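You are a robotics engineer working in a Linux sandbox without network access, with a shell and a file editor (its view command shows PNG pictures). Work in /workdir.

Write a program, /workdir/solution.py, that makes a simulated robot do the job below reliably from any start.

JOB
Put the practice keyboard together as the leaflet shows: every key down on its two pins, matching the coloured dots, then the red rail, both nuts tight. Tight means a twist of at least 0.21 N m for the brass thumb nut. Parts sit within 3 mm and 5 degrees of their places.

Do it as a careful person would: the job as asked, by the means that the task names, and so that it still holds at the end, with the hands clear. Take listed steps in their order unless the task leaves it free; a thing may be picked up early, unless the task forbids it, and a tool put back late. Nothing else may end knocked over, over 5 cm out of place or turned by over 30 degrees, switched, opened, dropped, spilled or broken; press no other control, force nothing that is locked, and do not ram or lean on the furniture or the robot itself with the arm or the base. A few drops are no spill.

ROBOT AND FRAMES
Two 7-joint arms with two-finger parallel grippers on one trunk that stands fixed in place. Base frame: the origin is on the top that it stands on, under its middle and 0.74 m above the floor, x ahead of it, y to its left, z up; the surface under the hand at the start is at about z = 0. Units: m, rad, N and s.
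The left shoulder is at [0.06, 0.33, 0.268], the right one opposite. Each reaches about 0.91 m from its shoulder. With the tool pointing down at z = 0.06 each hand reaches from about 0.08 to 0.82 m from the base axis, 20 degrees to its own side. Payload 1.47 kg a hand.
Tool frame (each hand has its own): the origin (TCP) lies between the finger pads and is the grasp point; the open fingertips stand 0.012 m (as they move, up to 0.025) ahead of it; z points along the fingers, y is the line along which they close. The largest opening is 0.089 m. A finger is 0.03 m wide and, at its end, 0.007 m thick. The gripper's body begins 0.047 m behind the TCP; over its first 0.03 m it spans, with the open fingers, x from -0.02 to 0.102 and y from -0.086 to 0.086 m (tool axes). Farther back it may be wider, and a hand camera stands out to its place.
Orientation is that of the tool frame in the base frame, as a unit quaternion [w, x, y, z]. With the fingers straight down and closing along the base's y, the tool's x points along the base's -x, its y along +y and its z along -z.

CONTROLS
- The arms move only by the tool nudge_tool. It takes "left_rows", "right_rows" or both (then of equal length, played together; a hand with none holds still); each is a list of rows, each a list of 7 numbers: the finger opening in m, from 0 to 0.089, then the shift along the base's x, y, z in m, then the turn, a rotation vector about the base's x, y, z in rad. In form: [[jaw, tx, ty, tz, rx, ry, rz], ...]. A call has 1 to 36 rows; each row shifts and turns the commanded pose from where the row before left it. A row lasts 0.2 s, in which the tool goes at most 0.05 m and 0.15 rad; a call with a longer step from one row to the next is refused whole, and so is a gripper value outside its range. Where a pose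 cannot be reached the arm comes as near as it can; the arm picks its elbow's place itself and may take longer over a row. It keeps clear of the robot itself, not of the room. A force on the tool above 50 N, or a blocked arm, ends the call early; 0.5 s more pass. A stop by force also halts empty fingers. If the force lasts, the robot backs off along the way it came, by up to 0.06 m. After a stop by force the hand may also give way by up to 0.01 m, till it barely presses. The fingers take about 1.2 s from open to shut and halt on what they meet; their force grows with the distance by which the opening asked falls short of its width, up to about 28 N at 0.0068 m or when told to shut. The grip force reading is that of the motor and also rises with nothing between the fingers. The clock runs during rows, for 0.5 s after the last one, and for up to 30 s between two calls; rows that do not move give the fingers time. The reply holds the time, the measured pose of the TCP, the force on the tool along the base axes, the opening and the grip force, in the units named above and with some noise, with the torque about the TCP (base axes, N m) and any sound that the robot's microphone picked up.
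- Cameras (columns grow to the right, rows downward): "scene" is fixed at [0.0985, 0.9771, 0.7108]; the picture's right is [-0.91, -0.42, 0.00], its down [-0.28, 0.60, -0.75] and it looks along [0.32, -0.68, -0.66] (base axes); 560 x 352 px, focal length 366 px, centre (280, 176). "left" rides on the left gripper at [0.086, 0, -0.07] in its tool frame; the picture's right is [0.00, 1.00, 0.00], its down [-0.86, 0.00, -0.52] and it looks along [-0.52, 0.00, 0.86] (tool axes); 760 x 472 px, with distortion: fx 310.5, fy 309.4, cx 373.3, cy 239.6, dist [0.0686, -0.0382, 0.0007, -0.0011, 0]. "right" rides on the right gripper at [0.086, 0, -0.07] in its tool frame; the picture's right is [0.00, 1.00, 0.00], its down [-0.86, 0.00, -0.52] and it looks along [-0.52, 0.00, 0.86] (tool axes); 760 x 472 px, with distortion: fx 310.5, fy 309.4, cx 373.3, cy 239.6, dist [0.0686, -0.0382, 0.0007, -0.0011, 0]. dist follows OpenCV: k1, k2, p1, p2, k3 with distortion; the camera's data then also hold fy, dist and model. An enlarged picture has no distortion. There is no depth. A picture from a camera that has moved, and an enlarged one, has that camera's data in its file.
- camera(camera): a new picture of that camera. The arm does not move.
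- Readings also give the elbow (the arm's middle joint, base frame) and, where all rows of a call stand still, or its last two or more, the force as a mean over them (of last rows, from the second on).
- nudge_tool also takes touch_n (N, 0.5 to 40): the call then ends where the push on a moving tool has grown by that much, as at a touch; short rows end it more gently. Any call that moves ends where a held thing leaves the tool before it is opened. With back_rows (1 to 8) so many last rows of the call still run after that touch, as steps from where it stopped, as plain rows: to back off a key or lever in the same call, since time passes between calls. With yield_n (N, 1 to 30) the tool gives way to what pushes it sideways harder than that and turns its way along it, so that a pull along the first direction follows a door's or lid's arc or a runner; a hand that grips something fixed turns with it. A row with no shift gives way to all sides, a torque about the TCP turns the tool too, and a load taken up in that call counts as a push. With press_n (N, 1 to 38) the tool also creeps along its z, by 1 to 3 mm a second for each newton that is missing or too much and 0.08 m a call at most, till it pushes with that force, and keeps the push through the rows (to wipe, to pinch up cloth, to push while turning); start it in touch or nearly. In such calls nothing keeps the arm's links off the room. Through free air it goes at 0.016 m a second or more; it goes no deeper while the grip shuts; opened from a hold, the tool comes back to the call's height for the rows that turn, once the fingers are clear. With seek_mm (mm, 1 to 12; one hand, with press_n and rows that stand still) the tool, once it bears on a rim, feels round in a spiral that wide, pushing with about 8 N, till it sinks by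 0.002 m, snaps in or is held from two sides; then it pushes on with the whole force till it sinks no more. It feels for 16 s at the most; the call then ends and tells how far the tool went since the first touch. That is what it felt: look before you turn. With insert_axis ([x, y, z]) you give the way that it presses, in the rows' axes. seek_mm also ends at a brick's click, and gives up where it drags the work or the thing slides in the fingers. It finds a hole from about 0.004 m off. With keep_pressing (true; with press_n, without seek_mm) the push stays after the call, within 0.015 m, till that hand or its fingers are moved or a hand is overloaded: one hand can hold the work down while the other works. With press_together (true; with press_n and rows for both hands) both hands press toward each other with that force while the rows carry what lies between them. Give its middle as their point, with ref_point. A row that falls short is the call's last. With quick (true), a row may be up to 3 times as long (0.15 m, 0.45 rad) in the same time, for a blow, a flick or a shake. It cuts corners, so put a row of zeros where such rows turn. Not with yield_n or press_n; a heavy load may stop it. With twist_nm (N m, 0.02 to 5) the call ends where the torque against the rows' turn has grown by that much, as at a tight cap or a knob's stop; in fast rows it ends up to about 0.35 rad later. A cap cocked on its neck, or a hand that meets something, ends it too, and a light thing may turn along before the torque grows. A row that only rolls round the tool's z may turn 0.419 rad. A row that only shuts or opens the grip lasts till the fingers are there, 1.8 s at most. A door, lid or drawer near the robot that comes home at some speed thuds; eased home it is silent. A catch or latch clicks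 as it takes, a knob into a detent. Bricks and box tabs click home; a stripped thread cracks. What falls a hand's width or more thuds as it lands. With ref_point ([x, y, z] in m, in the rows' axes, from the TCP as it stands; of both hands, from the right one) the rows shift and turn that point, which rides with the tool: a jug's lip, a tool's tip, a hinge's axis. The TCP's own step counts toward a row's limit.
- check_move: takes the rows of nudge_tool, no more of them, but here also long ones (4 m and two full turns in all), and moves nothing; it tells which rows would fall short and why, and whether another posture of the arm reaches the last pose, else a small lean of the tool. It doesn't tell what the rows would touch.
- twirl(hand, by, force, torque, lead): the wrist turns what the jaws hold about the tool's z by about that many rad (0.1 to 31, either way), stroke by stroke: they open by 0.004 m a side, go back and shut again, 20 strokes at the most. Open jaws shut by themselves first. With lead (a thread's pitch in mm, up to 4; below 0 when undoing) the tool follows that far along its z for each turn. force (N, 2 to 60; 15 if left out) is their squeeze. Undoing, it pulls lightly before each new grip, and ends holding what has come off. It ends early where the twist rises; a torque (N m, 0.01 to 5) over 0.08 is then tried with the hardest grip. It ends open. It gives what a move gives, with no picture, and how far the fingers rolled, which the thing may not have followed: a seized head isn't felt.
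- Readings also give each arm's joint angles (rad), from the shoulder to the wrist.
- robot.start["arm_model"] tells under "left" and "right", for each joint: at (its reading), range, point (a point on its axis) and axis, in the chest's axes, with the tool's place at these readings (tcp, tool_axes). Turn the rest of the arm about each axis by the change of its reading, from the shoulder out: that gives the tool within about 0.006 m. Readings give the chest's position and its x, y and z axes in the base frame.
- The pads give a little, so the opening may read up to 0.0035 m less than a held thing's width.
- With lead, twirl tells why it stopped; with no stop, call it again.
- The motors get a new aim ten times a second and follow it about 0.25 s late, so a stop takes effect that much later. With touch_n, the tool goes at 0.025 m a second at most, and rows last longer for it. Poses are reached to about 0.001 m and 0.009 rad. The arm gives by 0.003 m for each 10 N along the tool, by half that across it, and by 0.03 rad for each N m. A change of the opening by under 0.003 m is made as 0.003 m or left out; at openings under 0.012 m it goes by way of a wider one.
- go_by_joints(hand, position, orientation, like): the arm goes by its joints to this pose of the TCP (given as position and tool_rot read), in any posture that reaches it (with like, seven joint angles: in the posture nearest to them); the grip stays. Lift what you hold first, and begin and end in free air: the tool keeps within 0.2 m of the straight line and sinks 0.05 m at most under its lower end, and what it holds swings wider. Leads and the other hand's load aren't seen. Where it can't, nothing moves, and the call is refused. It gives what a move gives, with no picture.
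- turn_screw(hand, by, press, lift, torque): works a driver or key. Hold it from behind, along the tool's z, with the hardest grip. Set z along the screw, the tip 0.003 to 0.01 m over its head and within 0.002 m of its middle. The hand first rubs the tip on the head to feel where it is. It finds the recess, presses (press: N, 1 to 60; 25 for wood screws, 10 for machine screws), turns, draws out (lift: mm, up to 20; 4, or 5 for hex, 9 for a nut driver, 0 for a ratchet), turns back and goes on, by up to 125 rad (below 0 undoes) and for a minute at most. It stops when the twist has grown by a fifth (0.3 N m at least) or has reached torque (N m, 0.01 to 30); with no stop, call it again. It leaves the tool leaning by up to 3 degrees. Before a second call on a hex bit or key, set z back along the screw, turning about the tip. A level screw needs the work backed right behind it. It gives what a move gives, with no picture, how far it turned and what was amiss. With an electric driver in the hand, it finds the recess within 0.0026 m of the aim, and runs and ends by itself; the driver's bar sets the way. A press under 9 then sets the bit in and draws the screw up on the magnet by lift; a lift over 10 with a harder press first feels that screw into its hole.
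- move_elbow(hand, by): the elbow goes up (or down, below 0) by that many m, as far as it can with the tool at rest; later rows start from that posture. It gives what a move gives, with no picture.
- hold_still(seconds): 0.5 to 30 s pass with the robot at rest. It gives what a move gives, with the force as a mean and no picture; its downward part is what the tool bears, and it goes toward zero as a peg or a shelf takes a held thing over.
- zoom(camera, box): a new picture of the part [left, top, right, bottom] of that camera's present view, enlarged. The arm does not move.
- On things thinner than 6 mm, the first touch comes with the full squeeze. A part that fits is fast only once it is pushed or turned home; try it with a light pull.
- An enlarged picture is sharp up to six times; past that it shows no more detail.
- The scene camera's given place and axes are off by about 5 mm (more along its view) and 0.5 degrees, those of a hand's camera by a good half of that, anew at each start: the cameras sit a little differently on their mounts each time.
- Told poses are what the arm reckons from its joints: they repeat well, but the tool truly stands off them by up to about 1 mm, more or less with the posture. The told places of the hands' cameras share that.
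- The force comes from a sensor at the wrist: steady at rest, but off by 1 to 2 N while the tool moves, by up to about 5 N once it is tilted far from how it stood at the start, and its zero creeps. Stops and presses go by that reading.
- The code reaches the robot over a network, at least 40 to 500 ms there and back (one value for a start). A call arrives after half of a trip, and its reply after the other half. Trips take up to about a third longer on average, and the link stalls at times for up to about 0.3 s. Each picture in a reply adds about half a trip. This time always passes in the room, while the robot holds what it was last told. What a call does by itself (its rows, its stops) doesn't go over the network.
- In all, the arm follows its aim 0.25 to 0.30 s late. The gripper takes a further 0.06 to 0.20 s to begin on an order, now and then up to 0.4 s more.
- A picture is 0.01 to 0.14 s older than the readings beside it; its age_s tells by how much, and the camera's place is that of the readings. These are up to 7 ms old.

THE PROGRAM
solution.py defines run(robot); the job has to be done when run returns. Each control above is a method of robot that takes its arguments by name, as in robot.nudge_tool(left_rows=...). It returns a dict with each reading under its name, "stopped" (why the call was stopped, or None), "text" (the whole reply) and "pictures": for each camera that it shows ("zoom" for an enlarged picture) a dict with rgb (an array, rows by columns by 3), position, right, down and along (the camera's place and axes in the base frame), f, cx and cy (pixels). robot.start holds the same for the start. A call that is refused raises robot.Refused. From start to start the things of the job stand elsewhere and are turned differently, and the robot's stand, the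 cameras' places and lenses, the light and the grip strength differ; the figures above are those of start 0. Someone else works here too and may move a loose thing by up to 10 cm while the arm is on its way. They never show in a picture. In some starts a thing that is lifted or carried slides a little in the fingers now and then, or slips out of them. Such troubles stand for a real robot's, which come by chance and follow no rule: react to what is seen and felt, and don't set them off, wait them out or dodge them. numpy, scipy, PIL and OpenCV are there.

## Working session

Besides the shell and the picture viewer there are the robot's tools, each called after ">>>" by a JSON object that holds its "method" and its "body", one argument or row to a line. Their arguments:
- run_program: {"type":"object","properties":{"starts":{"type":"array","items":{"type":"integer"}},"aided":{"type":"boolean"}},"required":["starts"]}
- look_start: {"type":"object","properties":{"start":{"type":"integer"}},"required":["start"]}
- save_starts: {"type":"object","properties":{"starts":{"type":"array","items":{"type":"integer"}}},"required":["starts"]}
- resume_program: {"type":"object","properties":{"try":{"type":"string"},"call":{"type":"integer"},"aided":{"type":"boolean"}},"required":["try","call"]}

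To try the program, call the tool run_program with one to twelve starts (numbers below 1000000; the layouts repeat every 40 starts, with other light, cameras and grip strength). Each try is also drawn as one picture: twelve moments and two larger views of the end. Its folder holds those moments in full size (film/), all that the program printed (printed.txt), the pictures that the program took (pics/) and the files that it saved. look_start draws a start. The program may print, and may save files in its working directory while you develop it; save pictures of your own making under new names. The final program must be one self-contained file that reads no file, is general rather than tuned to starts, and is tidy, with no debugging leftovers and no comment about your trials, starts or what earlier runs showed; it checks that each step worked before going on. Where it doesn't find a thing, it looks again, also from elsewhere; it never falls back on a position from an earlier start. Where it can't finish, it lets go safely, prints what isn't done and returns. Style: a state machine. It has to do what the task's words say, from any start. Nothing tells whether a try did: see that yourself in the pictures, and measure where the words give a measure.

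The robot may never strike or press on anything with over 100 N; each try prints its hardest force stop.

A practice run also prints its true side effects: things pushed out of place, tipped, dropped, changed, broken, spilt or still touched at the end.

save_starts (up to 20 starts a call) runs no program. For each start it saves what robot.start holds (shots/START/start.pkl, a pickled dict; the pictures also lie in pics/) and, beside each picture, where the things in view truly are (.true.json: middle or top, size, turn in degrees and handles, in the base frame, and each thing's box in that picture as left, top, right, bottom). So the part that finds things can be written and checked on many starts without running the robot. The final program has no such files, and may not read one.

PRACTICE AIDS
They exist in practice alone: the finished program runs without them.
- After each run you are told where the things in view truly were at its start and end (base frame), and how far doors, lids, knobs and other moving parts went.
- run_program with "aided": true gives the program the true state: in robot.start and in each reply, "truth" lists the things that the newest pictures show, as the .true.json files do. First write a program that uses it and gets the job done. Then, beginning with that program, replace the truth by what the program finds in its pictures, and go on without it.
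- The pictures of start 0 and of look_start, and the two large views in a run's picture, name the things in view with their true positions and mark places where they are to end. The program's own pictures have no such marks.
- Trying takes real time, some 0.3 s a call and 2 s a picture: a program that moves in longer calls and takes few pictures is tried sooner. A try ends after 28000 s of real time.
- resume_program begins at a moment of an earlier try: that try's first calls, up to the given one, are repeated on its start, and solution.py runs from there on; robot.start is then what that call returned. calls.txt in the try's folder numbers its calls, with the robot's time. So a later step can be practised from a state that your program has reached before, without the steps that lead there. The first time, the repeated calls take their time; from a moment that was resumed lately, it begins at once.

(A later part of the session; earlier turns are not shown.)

```bash
cd /workdir && sed -n 560,742p src/f_machine.py
```

```text
        self.failed.pop()
        self.let_go()
        self.loose.append(Sighting(kind, spot))
        if not sure:
            self.lose(self.loose[-1])
        arm.withdraw()
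        return State.CHOOSE

    def carry(self):
        """Brings the part over the frame and measures both in one picture."""
        arm, kind, again = self.arm, self.step.kind, self.visits[State.CARRY] - 1
        hand = self.plan.seat @ self.plan.grasp.hand
        aside = 0.6 * hand[1, 3] + 0.03 * np.sin(2.0 * again)
        over = self.frame @ camera_over((-0.04, aside, 0.27), heading(hand), 0.4)
        self.lift()
        arm.bring(over, self.load())
        view = arm.look()
        if not self.holds_part() or not self.see_held(view):
            return State.RECOVER
        if not self.see_frame(view, [(SHAPES[kind], view.hand @ self.held)]) and again % 3 < 2:
            self.find_frame()
            return State.CARRY
        return State.LOWER

    def lower(self):
        """Lowers the part on its pins or studs, feeling round over their tips where the fit is close."""
        arm, kind, again = self.arm, self.step.kind, self.visits[State.LOWER] - 1
        goal = self.release_pose()
        tips = (STUD_TIP_Z if kind in ("rail", "nut") else PIN_TIP_Z) * MM - goal[2, 3]
        snags, radius, lean, ends = [(tips - 0.004, tips + 0.002)], again % 5 * 0.45 * MM, 0, [(0, 0, 0)]
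        if kind == "rail":
            snags, radius = [(tips - 0.013, tips + 0.005)], 0.8 * MM + radius / 2
            lean, ends = -0.03 * np.sign(self.plan.grasp.along), grid((-STUD_Y * MM, STUD_Y * MM), 0, 0)
        elif kind == "nut":
            radius = 0
        else:
            snags, ends = snags + [(0, 0.007)], grid((-0.105, 0), 0, 0)
        top = snags[0][1]
        arm.move(self.frame @ raised(goal, top + 0.004) @ pose(pitch=lean) @ inverse(self.held))
        if not self.see_held(arm.look()):
            return State.RECOVER
        goal = self.release_pose()
        way = [self.frame @ part @ inverse(self.held) for part in descent(goal, top, snags, radius, lean)]
        if kind != "nut":
            arm.follow(way, touch_n=TOUCH + 2 * (radius > 0))
        else:
            arm.feel(way[-1], 0.001, 9)
            arm.stir(way[-1])
        view = arm.look()
        if not self.holds_part():
            return State.RECOVER
        seen = self.see_held(view)
        short = (apply(inverse(self.frame) @ view.hand @ self.held, ends) - apply(goal, ends))[:, 2].max()
        if not seen or short > (0.005 if kind == "rail" else 0.003 if kind != "nut" else 0.004):
            arm.move(raised(arm.aim, top + 0.01), 0.01)
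            return State.SHIFT if again % 5 == 4 else State.CARRY
        if kind == "nut":
            self.screw = pose((arm.hand @ self.held)[:3, 3] + (0, 0, self.plan.grasp.hand[2, 3]))
            return State.SPIN
        return State.RELEASE

    def spin(self):
        """Screws the nut down stroke by stroke, till the twist rises in two strokes in a row."""
        arm, lowest, yaws = self.arm, self.step.seat[2, 3] + self.plan.grasp.hand[2, 3], self.stroke_yaws()
        if self.held is None:
            arm.jaw = self.plan.opening
            arm.travel(raised(self.screw @ pose(yaw=yaws[0]), 0.04))
            arm.feel(self.screw @ pose(yaw=yaws[0]))
        stops = 0
        for _ in range(MOST_STROKES):
            push = arm.reading("force") * (1, 1, 0)
            if np.linalg.norm(push) > FIRM:
                self.screw = pose(GIVE * push) @ self.screw     # the hand turns beside the stud
            self.let_go()
            arm.move(self.screw @ pose(yaw=yaws[0]))
            arm.grip(0)
            if abs(arm.opening - self.plan.grasp.width) > 0.004:
                self.leads.append(self.screw[:3, 3])
                self.screw = None
                return State.RECOVER
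            sunk = np.minimum(PITCH * (yaws[0] - yaws) / (2 * np.pi), max(self.screw[2, 3] - lowest, 0))
            way = [self.screw @ pose((0, 0, -z), yaw) for yaw, z in zip(yaws[1:], sunk[1:])]
            arm.follow(way, twist_nm=TIGHT)
            self.screw = raised(self.screw, -np.interp(-heading(arm.hand), -yaws, sunk))
            stops = stops + 1 if "torque" in (arm.reply["stopped"] or "") else 0
            if stops == 2:
                break
        self.let_go()
        return State.TIGHTEN

    def tighten(self):
        """Gives the nut its last turn with the fingertips pressed on its wheel, and measures the twist that it holds.

        In a grip on the knurl the twist reads unsteadily, and weak fingers slip before the nut is tight.
        """
        arm, again = self.arm, self.visits[State.TIGHTEN] - 1
        start = self.screw @ pose(yaw=self.stroke_yaws()[0])
        arm.move(raised(arm.aim, 0.02), 0.01)
        arm.jaw = 0.012
        arm.move(raised(start, 0.02))
        arm.feel(raised(start, 0.003), 0.001)
        tight = arm.reply["stopped"] and arm.wring(TIGHT if again < 2 else JUST_TIGHT)
        arm.move(raised(self.screw, 0.02) @ pose(yaw=heading(arm.hand)), 0.003)
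        return State.RELEASE if tight else State.SPIN if again < 4 else State.FINISH

    def release(self):
        self.placed = True
        self.let_go()
        self.arm.withdraw()
        return State.INSPECT

    def inspect(self):
        """Looks whether the part lies in its seat. If three views do not show it there, it is fitted anew."""
        arm, step, again = self.arm, self.step, (self.visits[State.INSPECT] - 1) % 3
        y = step.seat[1, 3]
        aside = 0.4 * y if step.kind in ("rail", "nut") else y - np.copysign(0.11, y)
        yaw = heading(self.plan.seat @ self.plan.grasp.hand) + (0, 0.4, -0.4)[again]
        arm.rise_to(0.14)
        arm.travel(self.frame @ camera_over((-0.045, aside, 0.27 + 0.02 * again), yaw, 0.4))
        view = arm.look()
        framed = self.see_frame(view, [(SHAPES[step.kind], self.frame @ step.seat)])
        seat = self.frame @ step.seat
        seen = refit(view, step.kind, seat, SEATED, screens=self.screens())
        points = SHAPES[step.kind].corners
        off = apply(inverse(seat) @ seen.pose, points) - points
        down = off[:, 2].max() < (0.002 if step.kind == "nut" else 0.0045)
        step.fitted = seen.share > 0.6 and seen.colour > 0.12 and down and np.abs(off[:, :2]).max() < 0.003
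        if not step.fitted and not framed:
            self.find_frame()
        if not step.fitted and (again < 2 or not framed):
            return State.INSPECT
        self.placed = False
        if step.fitted:
            self.screw = None
            return State.CHOOSE
        self.leads.append(seat[:3, 3])
        return State.CHOOSE if self.screw is None else State.SPIN

    def recover(self):
        """After a move that was stopped or a part that is not where it was: backs off and takes stock."""
        arm = self.arm
        arm.grip(arm.jaw)
        if self.held is not None and not self.holds_part():
            self.leads.append(apply(arm.hand @ self.held, SHAPES[self.plan.part.kind].middle))
            self.held = None
            self.placed = self.plan.seat is not None and self.step.kind != "nut" and self.in_frame(self.leads[-1])
        if self.held is None:
            arm.grip(min(max(arm.opening + 0.004, 0.015), OPEN))
        with suppress(Halted):
            arm.rise_to(np.clip(arm.aim[2, 3] + 0.03, CARRY_HEIGHT, HIGH), 0.02)
        self.use(arm)
        arm.unwind(self.load())
        if self.held is not None:
            return State.SHIFT if self.plan.seat is None or self.visits[State.RECOVER] % 2 == 0 else State.CARRY
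        if self.placed:
            return State.INSPECT
        if self.screw is not None:
            return State.SPIN
        if not all(arm.calibrated for arm in self.arms):
            return State.ORIENT
        return State.SURVEY if self.field is None else State.CHOOSE

    def finish(self):
        """Puts down what is still held, takes the hands away and tells what is not done."""
        for _ in range(4):
            try:
                if self.held is not None and self.holds_part():
                    self.shift()
                for arm in self.arms:
                    self.park(arm)
                break
            except (Halted, self.robot.Refused):
                with suppress(Halted, self.robot.Refused):
                    self.recover()
        else:
            print("A hand could not be moved clear.")
        for step in self.steps:
            if not step.fitted:
                print(f"Not done: {step.name}")


def run(robot):
    Assembly(robot).run()
```

```bash
cd /workdir && python3 summ.py 062_start149 | tail -40; ls runs/062_start149; grep -v "~ check" runs/062_start149/log.txt | tail -120 | cut -c1-260
```

```text
== 062_start149
   262 lower black key 1 left: held [0.3 0.4 -0.1 | -0 0 4] short 18.9 CARRY
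   387 shift red rail left: ! 431 row 8 (left hand): the held thing left the tool [] [0.21 0.1  0.16]
   457 tighten thumb nut 1 left: ! 626 row 6 (left hand): the held thing left the tool [] [0.43 0.34 0.11]
   509 tighten thumb nut 2 left: ! 786 row 7 (left hand): the held thing left the tool [] [0.43 0.13 0.11]
calls.txt
film
film.png
hunt437.pkl
log.txt
pics
printed.txt
solution.py
state106.z
state115.z
state137.z
state159.z
state178.z
state198.z
state220.z
state239.z
state263.z
state290.z
state321.z
state344.z
state366.z
state390.z
state412.z
state437.z
state447.z
state474.z
state489.z
state655.z
state670.z
state71.z
state827.z
state92.z
    F [ 0.6  0.3 -1.5] [-0.11  0.08 -0.08] w 0.0221 held [0.2 0.8 0.0 | 0 20 0]  LOWER
lower call 464 t 942.2 red rail left elbow z 0.253 [ 1.2 -1.7 -1.1  2.8 -0.9  1.6 -0.7]
    p126 search rail [-0.1 -0.0 -0.0 | -0 2 0] sh 0.78 e 1.00 n 69 col 0.37
    p127 search rail [-0.0 0.2 -0.1 | 0 -4 0] sh 0.91 e 1.00 n 70 col 0.39
    F [ 0.5  0.4 -0.2] [-0.05  0.05 -0.05] w 0.0221 held [0.1 1.0 -0.2 | 0 18 0] short 0.5 RELEASE
release call 469 t 960.1 red rail left elbow z 0.3691 [ 1.9 -1.2 -1.4  2.4 -1.3  1.4 -0.4]
inspect call 471 t 963.8 red rail left elbow z 0.3789 [ 1.9 -1.2 -1.3  2.4 -1.2  1.5 -0.5]
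    p128 search dots [-0.1 0.4 -0.1 | 0 -0 1] sh 0.95 e 0.96 n 104 col 0.94
    p128 fit frame [-0.0 -0.0 -0.1 | 0 -0 -0] sh 0.91 e 0.96 n 109 col 0.94
    p128 fit rail [0.3 0.4 -2.4 | 1 -3 0] sh 0.89 e 0.69 n 119 col 0.35
    off [0.32 0.47] -2.7 -2.0 CHOOSE
choose call 474 t 966.7 red rail left elbow z 0.248 [ 1.1 -1.7 -1.1  2.8 -0.9  1.6 -0.7]
    plan nut left cost 1.38 open 0.0394 w 0.0274 along 0.000 roll 0 q 0 left 0  [ 90. 108.  32.] [-158.  -15.    0.] SHIFT
locate call 475 t 966.7 thumb nut 1 left elbow z 0.248 [ 1.1 -1.7 -1.1  2.8 -0.9  1.6 -0.7]
    p129 detect nut 
    plan nut left cost 1.38 open 0.0394 w 0.0274 along 0.000 roll 0 q 0 left 0  [ 90. 109.  32.] [-158.  -15.    0.] SHIFT
grasp call 478 t 974.5 thumb nut 1 left elbow z 0.5099 [ 1.6 -0.8 -0.5  2.7 -0.3  1.2  1.2]
    F [0.1 0.  0.1] [-0.01  0.05 -0.01] w 0.0269 held [0.0 0.0 0.0 | 0 0 0]  SHIFT
shift call 482 t 987.7 thumb nut 1 left elbow z 0.55 [ 1.7 -0.5 -0.6  3.1  0.   0.4  1.5]
    p130 search nut [-0.8 1.3 -0.7 | -0 3 0] sh 0.79 e 0.68 n 33 col 0.05
    F [0.1 0.1 0. ] [-0.01  0.04 -0.02] w 0.0332 held   CHOOSE
choose call 489 t 1001.2 thumb nut 1 left elbow z 0.535 [ 1.7  0.3 -1.   2.3  0.5  1.   0.3]
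    plan nut left cost 0.43 open 0.0394 w 0.0274 along 0.000 roll 0 q 0 left 0  [340.  60.  30.] [66.  0.  0.] 
locate call 490 t 1002.7 thumb nut 1 left elbow z 0.561 [ 1.8  0.  -1.1  2.2  0.2  1.2  0.6]
    p131 detect nut [339.0 59.0 0.0 | 0 -0 -0] 1.00 44 0.98 ; [100.5 192.0 -0.0 | -0 -0 -0] 0.98 44 0.63 ; [109.2 184.4 0.0 | 0 0 0] 0.57 44 0.61
    plan nut left cost 0.43 open 0.0394 w 0.0274 along 0.000 roll 0 q 0 left 0  [339.  59.  30.] [67. -0. -0.] 
grasp call 492 t 1014.2 thumb nut 1 left elbow z 0.486 [ 2.  -0.8 -1.3  2.5 -0.6  0.9 -0.9]
      ~ joints [ 0.5 -0.6 -0.1  2.2 -0.1  1.6 -1.1]
    p132 fit nut [-0.7 -0.8 -0.0 | -0 -0 0] sh 0.98 e 0.95 n 44 col 0.91
    F [0.1 0.2 0.7] [-0.03  0.03 -0.02] w 0.0269 held [0.0 0.0 0.0 | 0 0 0]  CARRY
carry call 500 t 1034.9 thumb nut 1 left elbow z 0.5499 [ 0.7  0.1  0.1  2.5 -0.   0.5 -1.2]
    p133 search nut [1.2 0.4 0.4 | -0 4 0] sh 1.00 e 1.00 n 33 col 0.98
    p133 search dots [0.2 -1.3 0.3 | -0 0 -0] sh 0.93 e 0.95 n 86 col 0.66
    p133 fit frame [0.1 -0.0 0.1 | -0 0 -0] sh 0.87 e 0.87 n 92 col 0.66
    F [ 0.5  0.5 -1.2] [-0.09  0.07 -0.06] w 0.0269 held [1.2 0.4 0.4 | -0 4 0]  LOWER
lower call 503 t 1038.9 thumb nut 1 left elbow z 0.5079 [ 0.2 -0.8 -0.6  2.8 -0.   1.1 -1.8]
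    p134 search nut [-0.4 -0.0 -0.3 | -0 -0 0] sh 1.00 e 1.00 n 33 col 0.98
      ! 506 nudge_tool stopped in row 11 (left hand): the force on the tool changed by as much as was asked [] [0.43 0.34 0.11]
    p135 search nut [-0.1 -0.1 -0.4 | -0 7 0] sh 1.00 e 1.00 n 33 col 0.98
    F [-0.1  0.5  0.7] [-0.05  0.04 -0.03] w 0.0269 held [0.8 0.4 -0.2 | -0 10 0] short -0.1 SPIN
spin call 507 t 1044.0 thumb nut 1 left elbow z 0.5648 [ 0.4 -0.2 -0.4  2.6 -0.1  0.7 -1.5]
      ! 607 nudge_tool stopped in row 4 (left hand): the torque grew by the amount asked [] [0.43 0.34 0.1 ]
      ! 611 nudge_tool stopped in row 6 (left hand): the torque grew by the amount asked [] [0.43 0.34 0.1 ]
    F [0.1 0.5 0.6] [-0.07  0.02 -0.04] w 0.0319 held   TIGHTEN
    pushes 3 0 0 2 3 3 1 0 3 2 2 2 1 1 2 2 2 0 3 1 0 1 0 0 1 1
tighten call 612 t 1324.6 thumb nut 1 left elbow z 0.5651 [ 0.4 -0.1 -0.4  2.6 -0.1  0.7 -1.6]
      ! 615 nudge_tool stopped in row 7 (left hand): the force on the tool changed by as much as was asked [] [0.43 0.34 0.11]
    wring left True 10/3/0.4:0 20/5/0.5:-2 29/7/0.6:-1 34/5/0.4:2 37/6/1.5:23 39/8/2.1:30 35/3/1.7:26 36/2/1.6:24 40/2/2.6:26 36/5/2.1:30 [(163.0, [0.101, 0.19, 0.008])] [(163.0, [0.101, 0.19, 0.008])]
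      ! 626 nudge_tool stopped in row 6 (left hand): the held thing left the tool [] [0.43 0.34 0.11]
recover call 626 t 1346.6 thumb nut 1 left elbow z 0.565 [ 0.4 -0.2 -0.4  2.6 -0.1  0.7 -2.2]
spin call 629 t 1350.2 thumb nut 1 left elbow z 0.5632 [ 0.4 -0.3 -0.4  2.5 -0.1  0.9 -2.2]
      ! 635 nudge_tool stopped in row 7 (left hand): the torque grew by the amount asked [] [0.43 0.34 0.1 ]
      ! 639 nudge_tool stopped in row 7 (left hand): the torque grew by the amount asked [] [0.43 0.34 0.1 ]
    F [0.2 0.5 0.7] [-0.07  0.04 -0.04] w 0.0332 held   TIGHTEN
    pushes 0 0
tighten call 640 t 1371.0 thumb nut 1 left elbow z 0.565 [ 0.3 -0.1 -0.3  2.6 -0.1  0.7 -1.8]
      ! 643 nudge_tool stopped in row 7 (left hand): the force on the tool changed by as much as was asked [] [0.43 0.34 0.11]
    wring left True 12/5/0.4:-3 19/5/0.4:-1 27/6/0.5:-1 36/7/0.6:2 36/7/1.7:24 37/5/1.7:29 38/4/1.6:30 [(163.0, [0.101, 0.19, 0.008])] [(163.0, [0.101, 0.19, 0.008])]
release call 651 t 1389.8 thumb nut 1 left elbow z 0.5649 [ 0.3 -0.2 -0.3  2.6 -0.1  0.7 -1.8]
inspect call 653 t 1392.5 thumb nut 1 left elbow z 0.564 [ 0.2 -0.3 -0.3  2.5 -0.1  0.9 -1.8]
    p136 search dots [-0.1 -0.1 0.0 | -0 -0 -0] sh 0.96 e 0.96 n 98 col 0.94
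    p136 fit frame [0.0 -0.1 0.0 | -0 -0 -0] sh 0.92 e 0.96 n 102 col 0.94
    p136 fit nut [-0.8 0.1 -1.6 | -0 -3 -0] sh 0.95 e 1.00 n 44 col 0.91
    off [0.83 0.12] -1.6 -1.6 CHOOSE
choose call 655 t 1394.1 thumb nut 1 left elbow z 0.5101 [ 0.1 -0.8 -0.4  2.8  0.1  1.1 -1.8]
    plan nut left cost 1.40 open 0.0394 w 0.0274 along 0.000 roll 0 q 0 left 0  [105. 188.  32.] [135. -15.   0.] SHIFT
locate call 656 t 1394.1 thumb nut 2 left elbow z 0.5101 [ 0.1 -0.8 -0.4  2.8  0.1  1.1 -1.8]
    p137 detect nut [99.9 191.1 -0.0 | -0 -0 0] 0.95 44 0.98
    plan nut left cost 1.40 open 0.0394 w 0.0274 along 0.000 roll 0 q 0 left 0  [104. 187.  32.] [135. -15.   0.] SHIFT
grasp call 659 t 1399.0 thumb nut 2 left elbow z 0.528 [ 0.2 -0.6  0.7  2.5  0.4  1.4 -0.2]
    F [-0.1 -0.2  1.1] [-0.03 -0.04 -0.03] w 0.0275 held [-0.0 0.0 -0.0 | 0 0 0]  SHIFT
shift call 663 t 1411.9 thumb nut 2 left elbow z 0.54 [ 0.8 -0.6  0.5  3.1  0.5  0.8  0. ]
    p138 search nut [-0.0 -0.8 -1.0 | 0 -11 0] sh 1.00 e 1.00 n 35 col 0.34
    F [0.5 0.7 1. ] [-0.07  0.09 -0.07] w 0.0336 held   CHOOSE
choose call 670 t 1427.4 thumb nut 2 left elbow z 0.5651 [ 1.  -0.2  0.1  2.9 -0.5  0.4 -1.6]
    plan nut left cost 0.44 open 0.0394 w 0.0274 along 0.000 roll 0 q 0 left 0  [250.  60.  30.] [66.  0.  0.] 
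locate call 672 t 1428.8 thumb nut 2 left elbow z 0.546 [ 1.1 -0.5  0.1  2.8 -0.3  0.8 -1.9]
    p139 detect nut [249.4 60.0 0.0 | 0 -0 -0] 1.00 44 0.96
    plan nut left cost 0.44 open 0.0394 w 0.0274 along 0.000 roll 0 q 0 left 0  [249.  60.  30.] [67. -0. -0.] 
grasp call 675 t 1435.5 thumb nut 2 left elbow z 0.5509 [ 0.9 -0.5 -0.1  2.7  0.3  0.8 -1.4]
    p140 fit nut [0.3 0.3 -0.0 | -0 -0 0] sh 0.93 e 0.85 n 44 col 0.95
    F [0.1 0.3 0.9] [-0.04 -0.02 -0.03] w 0.0269 held [0.0 0.0 0.0 | 0 0 0]  CARRY
carry call 680 t 1450.0 thumb nut 2 left elbow z 0.5621 [ 0.8 -0.   0.1  2.8  0.   0.4 -1. ]
    p141 search nut [0.9 0.8 0.7 | -0 8 0] sh 0.94 e 1.00 n 33 col 0.98
    p141 search dots [-0.1 0.4 0.0 | -0 0 -1] sh 0.93 e 0.95 n 85 col 0.66
    p141 fit frame [-0.0 -0.0 0.0 | -0 0 -0] sh 0.93 e 0.95 n 85 col 0.66
    F [ 0.6  0.4 -1.2] [-0.08  0.06 -0.07] w 0.0269 held [0.9 0.8 0.7 | -0 8 0]  LOWER
lower call 683 t 1453.3 thumb nut 2 left elbow z 0.498 [ 0.5 -0.8 -0.4  2.9  0.1  0.9 -1.4]
    p142 search nut [-0.1 -0.4 -0.6 | 0 -1 0] sh 0.97 e 0.92 n 33 col 0.98
      ! 686 nudge_tool stopped in row 11 (left hand): the force on the tool changed by as much as was asked [] [0.42 0.13 0.11]
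    p143 search nut [-0.3 0.2 0.0 | -0 6 0] sh 1.00 e 1.00 n 32 col 0.92
    F [ 0.3 -0.1  0.5] [-0.1   0.01 -0.02] w 0.0269 held [0.5 0.6 0.2 | -0 14 0] short 0.3 SPIN
spin call 687 t 1459.4 thumb nut 2 left elbow z 0.561 [ 0.7  0.  -0.2  2.4 -0.   0.7 -1.1]
      ! 763 nudge_tool stopped in row 9 (left hand): the torque grew by the amount asked [] [0.42 0.13 0.1 ]
      ! 767 nudge_tool stopped in row 5 (left hand): the torque grew by the amount asked [] [0.42 0.13 0.1 ]
    F [0.  0.6 0.9] [-0.09 -0.01 -0.04] w 0.0332 held   TIGHTEN
    pushes 0 2 2 4 3 3 2 3 4 3 0 2 3 2 1 1 1 2 1 3
tighten call 768 t 1684.0 thumb nut 2 left elbow z 0.5591 [ 0.3  0.   0.3  2.4 -0.   0.7 -1.2]
      ! 771 nudge_tool stopped in row 7 (left hand): the force on the tool changed by as much as was asked [] [0.42 0.13 0.11]
    wring left True 10/5/0.5:-1 18/5/0.5:-1 26/7/0.7:-2 34/7/0.6:-1 35/6/1.9:18 37/7/2.9:26 39/7/3.4:24 35/4/2.7:23 37/3/2.3:26 38/2/2.2:24 38/3/2.6:24 37/5/2.6:25 38/5/3.2:31 40/5/3.9:31 [(49.0, [0.424, 0.129, 0.079])] [(42.0, [0.424, 0.129, 0.079])]
      ! 786 nudge_tool stopped in row 7 (left hand): the held thing left the tool [] [0.43 0.13 0.11]
recover call 786 t 1711.9 thumb nut 2 left elbow z 0.561 [ 0.2  0.   0.3  2.4 -0.   0.7 -2.4]
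spin call 789 t 1715.5 thumb nut 2 left elbow z 0.565 [ 0.2 -0.1  0.3  2.3  0.   0.9 -2.4]
      ! 795 nudge_tool stopped in row 6 (left hand): the torque grew by the amount asked [] [0.42 0.13 0.1 ]
      ! 807 nudge_tool stopped in row 6 (left hand): the torque grew by the amount asked [] [0.42 0.13 0.1 ]
      ! 811 nudge_tool stopped in row 6 (left hand): the torque grew by the amount asked [] [0.42 0.13 0.1 ]
    F [-0.1  0.5  0.4] [-0.08 -0.02 -0.05] w 0.0332 held   TIGHTEN
    pushes 1 1 0 2 2
tighten call 812 t 1768.1 thumb nut 2 left elbow z 0.5599 [ 0.2  0.   0.3  2.4 -0.   0.7 -1.3]
      ! 815 nudge_tool stopped in row 7 (left hand): the force on the tool changed by as much as was asked [] [0.42 0.13 0.11]
    wring left True 9/5/0.4:-4 18/6/0.8:1 25/5/1.0:-1 34/8/0.9:0 36/5/1.7:25 36/5/2.3:27 37/4/2.0:29 [(42.0, [0.424, 0.129, 0.079])] [(41.0, [0.424, 0.129, 0.079])]
release call 823 t 1787.9 thumb nut 2 left elbow z 0.562 [ 0.2 -0.   0.3  2.4  0.   0.8 -1.3]
inspect call 825 t 1790.6 thumb nut 2 left elbow z 0.5651 [ 0.2 -0.1  0.3  2.4  0.   0.9 -1.4]
    p144 search dots [-0.1 -0.5 0.1 | -0 0 1] sh 0.98 e 1.00 n 98 col 0.66
    p144 fit frame [0.0 0.0 0.0 | -0 -0 0] sh 0.92 e 0.96 n 104 col 0.66
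    p144 fit nut [0.2 0.1 -2.0 | 0 4 -0] sh 0.91 e 0.95 n 44 col 0.93
    off [0.22 0.1 ] -2.1 -2.0 CHOOSE
choose call 827 t 1792.2 thumb nut 2 left elbow z 0.5089 [ 0.1 -0.8 -0.1  2.9  0.4  1.1 -1.7]
finish call 827 t 1792.2 thumb nut 2 left elbow z 0.5089 [ 0.1 -0.8 -0.1  2.9  0.4  1.1 -1.7]
      ~ joints [ 0.4 -0.9 -0.8  2.  -0.6  1.8 -2.2]
```

```bash
cd /workdir && grep -v "~ check" runs/062_start155/log.txt | grep -A60 "^spin" | grep -E "^(spin|tighten|recover|release|inspect)|wring|!" | cut -c1-330; grep -h "wring" runs/062_start*/log.txt | cut -c1-250; grep -h "tighten.*held thing\|held thing" runs/062_start*/log.txt | wc -l
```

```text
spin call 424 t 864.5 thumb nut 1 left elbow z 0.5559 [ 0.6  0.1 -0.5  2.3  0.1  0.7 -1.5]
      ! 516 nudge_tool stopped in row 19 (left hand): the torque grew by the amount asked [] [0.5  0.29 0.1 ]
      ! 520 nudge_tool stopped in row 5 (left hand): the torque grew by the amount asked [] [0.5  0.29 0.1 ]
tighten call 521 t 1132.2 thumb nut 1 left elbow z 0.555 [-0.   0.1  0.1  2.3 -0.   0.7 -1.6]
      ! 524 nudge_tool stopped in row 7 (left hand): the force on the tool changed by as much as was asked [] [0.5  0.29 0.11]
    wring left True 8/3/0.3:4 17/6/0.5:-1 24/6/0.4:2 31/6/0.1:-2 36/7/0.4:-1 35/3/1.1:28 36/3/1.4:26 37/2/1.2:33 [(-133.0, [0.496, 0.289, 0.079])] [(-137.0, [0.496, 0.289, 0.079])]
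release call 533 t 1153.5 thumb nut 1 left elbow z 0.5581 [-0.   0.   0.1  2.3 -0.   0.8 -1.7]
inspect call 535 t 1156.6 thumb nut 1 left elbow z 0.5621 [-0.  -0.   0.1  2.3  0.   0.9 -1.7]
      ! 548 nudge_tool stopped in row 6 (left hand): the held thing left the tool ['heard: thud'] [0.35 0.12 0.17]
recover call 548 t 1181.0 thumb nut 2 left elbow z 0.5591 [ 0.2 -0.4  0.3  2.6  0.5  0.9 -1.6]
      ! 581 nudge_tool stopped in row 24 (right hand): the force on the tool changed by as much as was asked [] [0.38 0.02 0.04]
      ! 618 nudge_tool stopped in row 25 (right hand): the force on the tool changed by as much as was asked [] [0.38 0.02 0.04]
spin call 650 t 1433.3 thumb nut 2 left elbow z 0.538 [ 0.6  0.3 -0.1  2.1  0.   0.8 -1.1]
      ! 726 nudge_tool stopped in row 4 (left hand): the torque grew by the amount asked [] [0.49 0.08 0.1 ]
      ! 730 nudge_tool stopped in row 4 (left hand): the torque grew by the amount asked [] [0.49 0.08 0.1 ]
tighten call 731 t 1662.1 thumb nut 2 left elbow z 0.537 [ 0.5  0.3  0.   2.1 -0.   0.8 -1.2]
      ! 734 nudge_tool stopped in row 7 (left hand): the force on the tool changed by as much as was asked [] [0.49 0.08 0.11]
      ! 747 nudge_tool stopped in row 4 (left hand): the held thing left the tool [] [0.49 0.08 0.11]
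    wring left False 8/4/0.2:0 15/5/0.1:-2 22/6/0.2:-4 29/7/0.2:-3 34/7/0.2:-1 36/5/1.4:23 37/3/1.8:23 37/3/1.8:23 37/3/1.5:28 38/1/1.0:24 37/2/1.8:20 38/3/1.9:-26 1/0/3.5:1 [(-137.0, [0.496, 0.289, 0.079])] [(-136.0, [0.496, 0.289, 0.079])]
spin call 748 t 1691.5 thumb nut 2 left elbow z 0.5409 [ 0.3  0.2  0.2  2.1 -0.1  0.8 -2. ]
      ! 754 nudge_tool stopped in row 6 (left hand): the torque grew by the amount asked [] [0.49 0.08 0.1 ]
      ! 758 nudge_tool stopped in row 6 (left hand): the torque grew by the amount asked [] [0.49 0.08 0.1 ]
tighten call 759 t 1712.2 thumb nut 2 left elbow z 0.537 [ 0.4  0.3  0.1  2.1 -0.1  0.8 -1.2]
      ! 762 nudge_tool stopped in row 7 (left hand): the force on the tool changed by as much as was asked [] [0.49 0.08 0.11]
      ! 773 nudge_tool stopped in row 4 (left hand): the held thing left the tool [] [0.49 0.08 0.11]
    wring left False 6/2/0.2:-1 16/7/0.4:0 20/4/0.2:-3 29/7/0.3:-1 34/7/0.3:-7 37/5/1.3:26 37/4/1.6:24 35/1/1.3:26 38/1/1.2:-1 39/1/1.4:-2 2/1/0.9:1 [(-136.0, [0.496, 0.289, 0.079])] [(-136.0, [0.496, 0.289, 0.079])]
spin call 774 t 1739.4 thumb nut 2 left elbow z 0.5398 [ 0.3  0.2  0.3  2.1 -0.1  0.8 -1.7]
      ! 780 nudge_tool stopped in row 6 (left hand): the torque grew by the amount asked [] [0.49 0.08 0.1 ]
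      ! 784 nudge_tool stopped in row 6 (left hand): the torque grew by the amount asked [] [0.49 0.08 0.1 ]
tighten call 785 t 1759.4 thumb nut 2 left elbow z 0.5368 [ 0.3  0.3  0.2  2.1 -0.1  0.8 -1.3]
      ! 788 nudge_tool stopped in row 7 (left hand): the force on the tool changed by as much as was asked [] [0.49 0.08 0.11]
    wring left True 8/4/0.4:1 15/5/0.4:-3 20/5/0.2:-5 29/8/0.5:-4 34/5/0.2:-8 36/4/1.2:28 36/3/1.5:29 [(-136.0, [0.496, 0.289, 0.079])] [(-136.0, [0.496, 0.289, 0.079])]
release call 796 t 1779.3 thumb nut 2 left elbow z 0.541 [ 0.3  0.2  0.2  2.1 -0.1  0.8 -1.1]
inspect call 798 t 1782.2 thumb nut 2 left elbow z 0.5479 [ 0.3  0.2  0.3  2.  -0.1  0.9 -1.1]
    wring right True 10/5/0.2:2 19/9/0.2:0 24/7/0.1:0 34/8/0.1:1 34/3/0.8:25 37/2/1.4:29 38/3/2.2:30 [(-121.0, [0.295, -0.112, 0.008])] [(-121.0, [0.295, -0.112, 0.008])]
    wring left True 10/4/0.5:-1 18/4/0.5:0 25/6/0.4:-2 33/6/0.6:0 34/2/1.3:19 38/5/2.3:31 36/5/2.9:29 [(-83.0, [0.413, 0.095, 0.079])] [(-88.0, [0.413, 0.095, 0.079])]
    wring right True 10/5/0.1:2 21/8/0.2:3 26/6/0.3:1 36/8/0.1:-2 34/3/0.9:27 38/3/1.4:28 [(10.0, [0.376, -0.207, 0.079])] [(7.0, [0.376, -0.207, 0.079])]
    wring left True 8/3/0.5:0 18/7/0.8:0 25/7/0.7:-1 32/6/0.3:-3 35/3/0.9:22 36/4/1.9:24 36/4/3.0:32 38/6/3.7:29 [(7.0, [0.376, -0.207, 0.079])] [(7.0, [0.376, -0.207, 0.079])]
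    wring left True 8/3/0.2:-2 16/6/0.4:2 22/5/0.4:0 29/7/0.4:-2 34/6/0.3:-4 35/4/1.6:26 38/5/2.1:29 36/4/2.3:30 [(171.0, [0.243, 0.237, 0.008])] [(171.0, [0.243, 0.237, 0.008])]
    wring right True 8/4/0.3:-1 15/4/0.3:0 20/5/0.3:-3 27/6/0.4:-2 32/4/0.2:-4 36/4/1.2:25 35/2/1.8:26 37/3/2.9:27 37/3/3.4:28 [(139.0, [0.558, -0.066, 0.079])] [(137.0, [0.558, -0.066, 0.079])]
    wring right True 10/4/0.6:1 20/8/0.9:9 25/6/0.6:0 34/6/0.9:2 35/1/1.2:29 34/3/2.2:24 38/4/3.2:31 [(40.0, [0.078, 0.087, 0.008])] [(40.0, [0.078, 0.087, 0.008])]
    wring left True 10/4/0.3:-1 21/7/0.4:-4 27/5/0.4:-1 38/8/0.5:-5 35/5/1.6:22 37/6/2.6:30 39/6/3.2:34 [(-152.0, [0.38, 0.156, 0.079])] [(-157.0, [0.38, 0.156, 0.079])]
    wring left True 10/3/0.4:0 20/5/0.5:-2 29/7/0.6:-1 34/5/0.4:2 37/6/1.5:23 39/8/2.1:30 35/3/1.7:26 36/2/1.6:24 40/2/2.6:26 36/5/2.1:30 [(163.0, [0.101, 0.19, 0.008])] [(163.0, [0.101, 0.19, 0.008])]
    wring left True 12/5/0.4:-3 19/5/0.4:-1 27/6/0.5:-1 36/7/0.6:2 36/7/1.7:24 37/5/1.7:29 38/4/1.6:30 [(163.0, [0.101, 0.19, 0.008])] [(163.0, [0.101, 0.19, 0.008])]
    wring left True 10/5/0.5:-1 18/5/0.5:-1 26/7/0.7:-2 34/7/0.6:-1 35/6/1.9:18 37/7/2.9:26 39/7/3.4:24 35/4/2.7:23 37/3/2.3:26 38/2/2.2:24 38/3/2.6:24 37/5/2.6:25 38/5/3.2:31 40/5/3.9:31 [(49.0, [0.424, 0.129, 0.079])] [(42.0, [0.424, 0.129, 0.079])
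    wring left True 9/5/0.4:-4 18/6/0.8:1 25/5/1.0:-1 34/8/0.9:0 36/5/1.7:25 36/5/2.3:27 37/4/2.0:29 [(42.0, [0.424, 0.129, 0.079])] [(41.0, [0.424, 0.129, 0.079])]
    wring right True 6/3/0.4:2 12/3/0.3:-3 19/7/0.3:-4 24/6/0.2:-1 28/4/0.2:0 34/6/0.2:-3 35/1/0.8:26 37/3/1.8:32 37/4/2.7:30 [(167.0, [0.521, 0.1, 0.079])] [(164.0, [0.521, 0.1, 0.079])]
    wring right True 8/3/0.2:-2 16/5/0.1:1 21/6/0.3:2 29/8/0.2:2 32/5/0.1:0 35/2/0.8:26 37/3/2.0:28 38/3/2.6:29 [(164.0, [0.521, 0.1, 0.079])] [(164.0, [0.521, 0.1, 0.079])]
    wring left True 8/3/0.3:4 17/6/0.5:-1 24/6/0.4:2 31/6/0.1:-2 36/7/0.4:-1 35/3/1.1:28 36/3/1.4:26 37/2/1.2:33 [(-133.0, [0.496, 0.289, 0.079])] [(-137.0, [0.496, 0.289, 0.079])]
    wring left False 8/4/0.2:0 15/5/0.1:-2 22/6/0.2:-4 29/7/0.2:-3 34/7/0.2:-1 36/5/1.4:23 37/3/1.8:23 37/3/1.8:23 37/3/1.5:28 38/1/1.0:24 37/2/1.8:20 38/3/1.9:-26 1/0/3.5:1 [(-137.0, [0.496, 0.289, 0.079])] [(-136.0, [0.496, 0.289, 0.079])]
    wring left False 6/2/0.2:-1 16/7/0.4:0 20/4/0.2:-3 29/7/0.3:-1 34/7/0.3:-7 37/5/1.3:26 37/4/1.6:24 35/1/1.3:26 38/1/1.2:-1 39/1/1.4:-2 2/1/0.9:1 [(-136.0, [0.496, 0.289, 0.079])] [(-136.0, [0.496, 0.289, 0.079])]
    wring left True 8/4/0.4:1 15/5/0.4:-3 20/5/0.2:-5 29/8/0.5:-4 34/5/0.2:-8 36/4/1.2:28 36/3/1.5:29 [(-136.0, [0.496, 0.289, 0.079])] [(-136.0, [0.496, 0.289, 0.079])]
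    wring left True 8/4/0.2:-4 16/4/0.4:-2 23/7/0.5:0 31/7/0.4:-2 35/5/0.1:-2 37/4/0.9:25 36/3/1.5:29 38/2/1.5:28 [(37.0, [0.133, 0.232, 0.008])] [(37.0, [0.133, 0.232, 0.008])]
    wring right True 9/4/0.1:-2 18/7/0.3:1 23/6/0.2:1 31/7/0.2:1 35/5/0.1:1 34/2/1.0:29 38/3/1.7:31 [(-98.0, [0.478, -0.106, 0.079])] [(-103.0, [0.478, -0.106, 0.079])]
    wring left True 8/3/0.4:1 17/6/0.6:-2 24/6/0.5:1 32/7/0.4:-4 36/5/1.4:23 37/6/1.7:30 37/4/1.7:26 36/2/1.4:24 39/1/1.3:29 [(-49.0, [0.129, 0.24, 0.008])] [(-49.0, [0.129, 0.24, 0.008])]
    wring left True 7/3/0.2:-1 16/5/0.4:1 23/7/0.5:0 30/6/0.4:0 35/6/0.2:4 37/4/0.4:30 36/3/1.3:27 [(37.0, [0.477, 0.092, 0.079])] [(30.0, [0.477, 0.092, 0.079])]
    wring left True 7/2/0.4:-4 15/3/0.7:-4 20/4/0.7:-4 29/7/0.8:-7 33/4/0.5:-8 35/4/1.2:28 36/3/2.3:30 [(171.0, [0.243, 0.237, 0.008])] [(171.0, [0.243, 0.237, 0.008])]
    wring right True 8/5/0.2:1 16/7/0.0:0 20/6/0.1:2 27/6/0.3:0 32/5/0.1:4 35/4/0.7:26 37/4/3.1:29 38/3/2.8:28 [(141.0, [0.557, -0.069, 0.079])] [(136.0, [0.557, -0.069, 0.079])]
13
```

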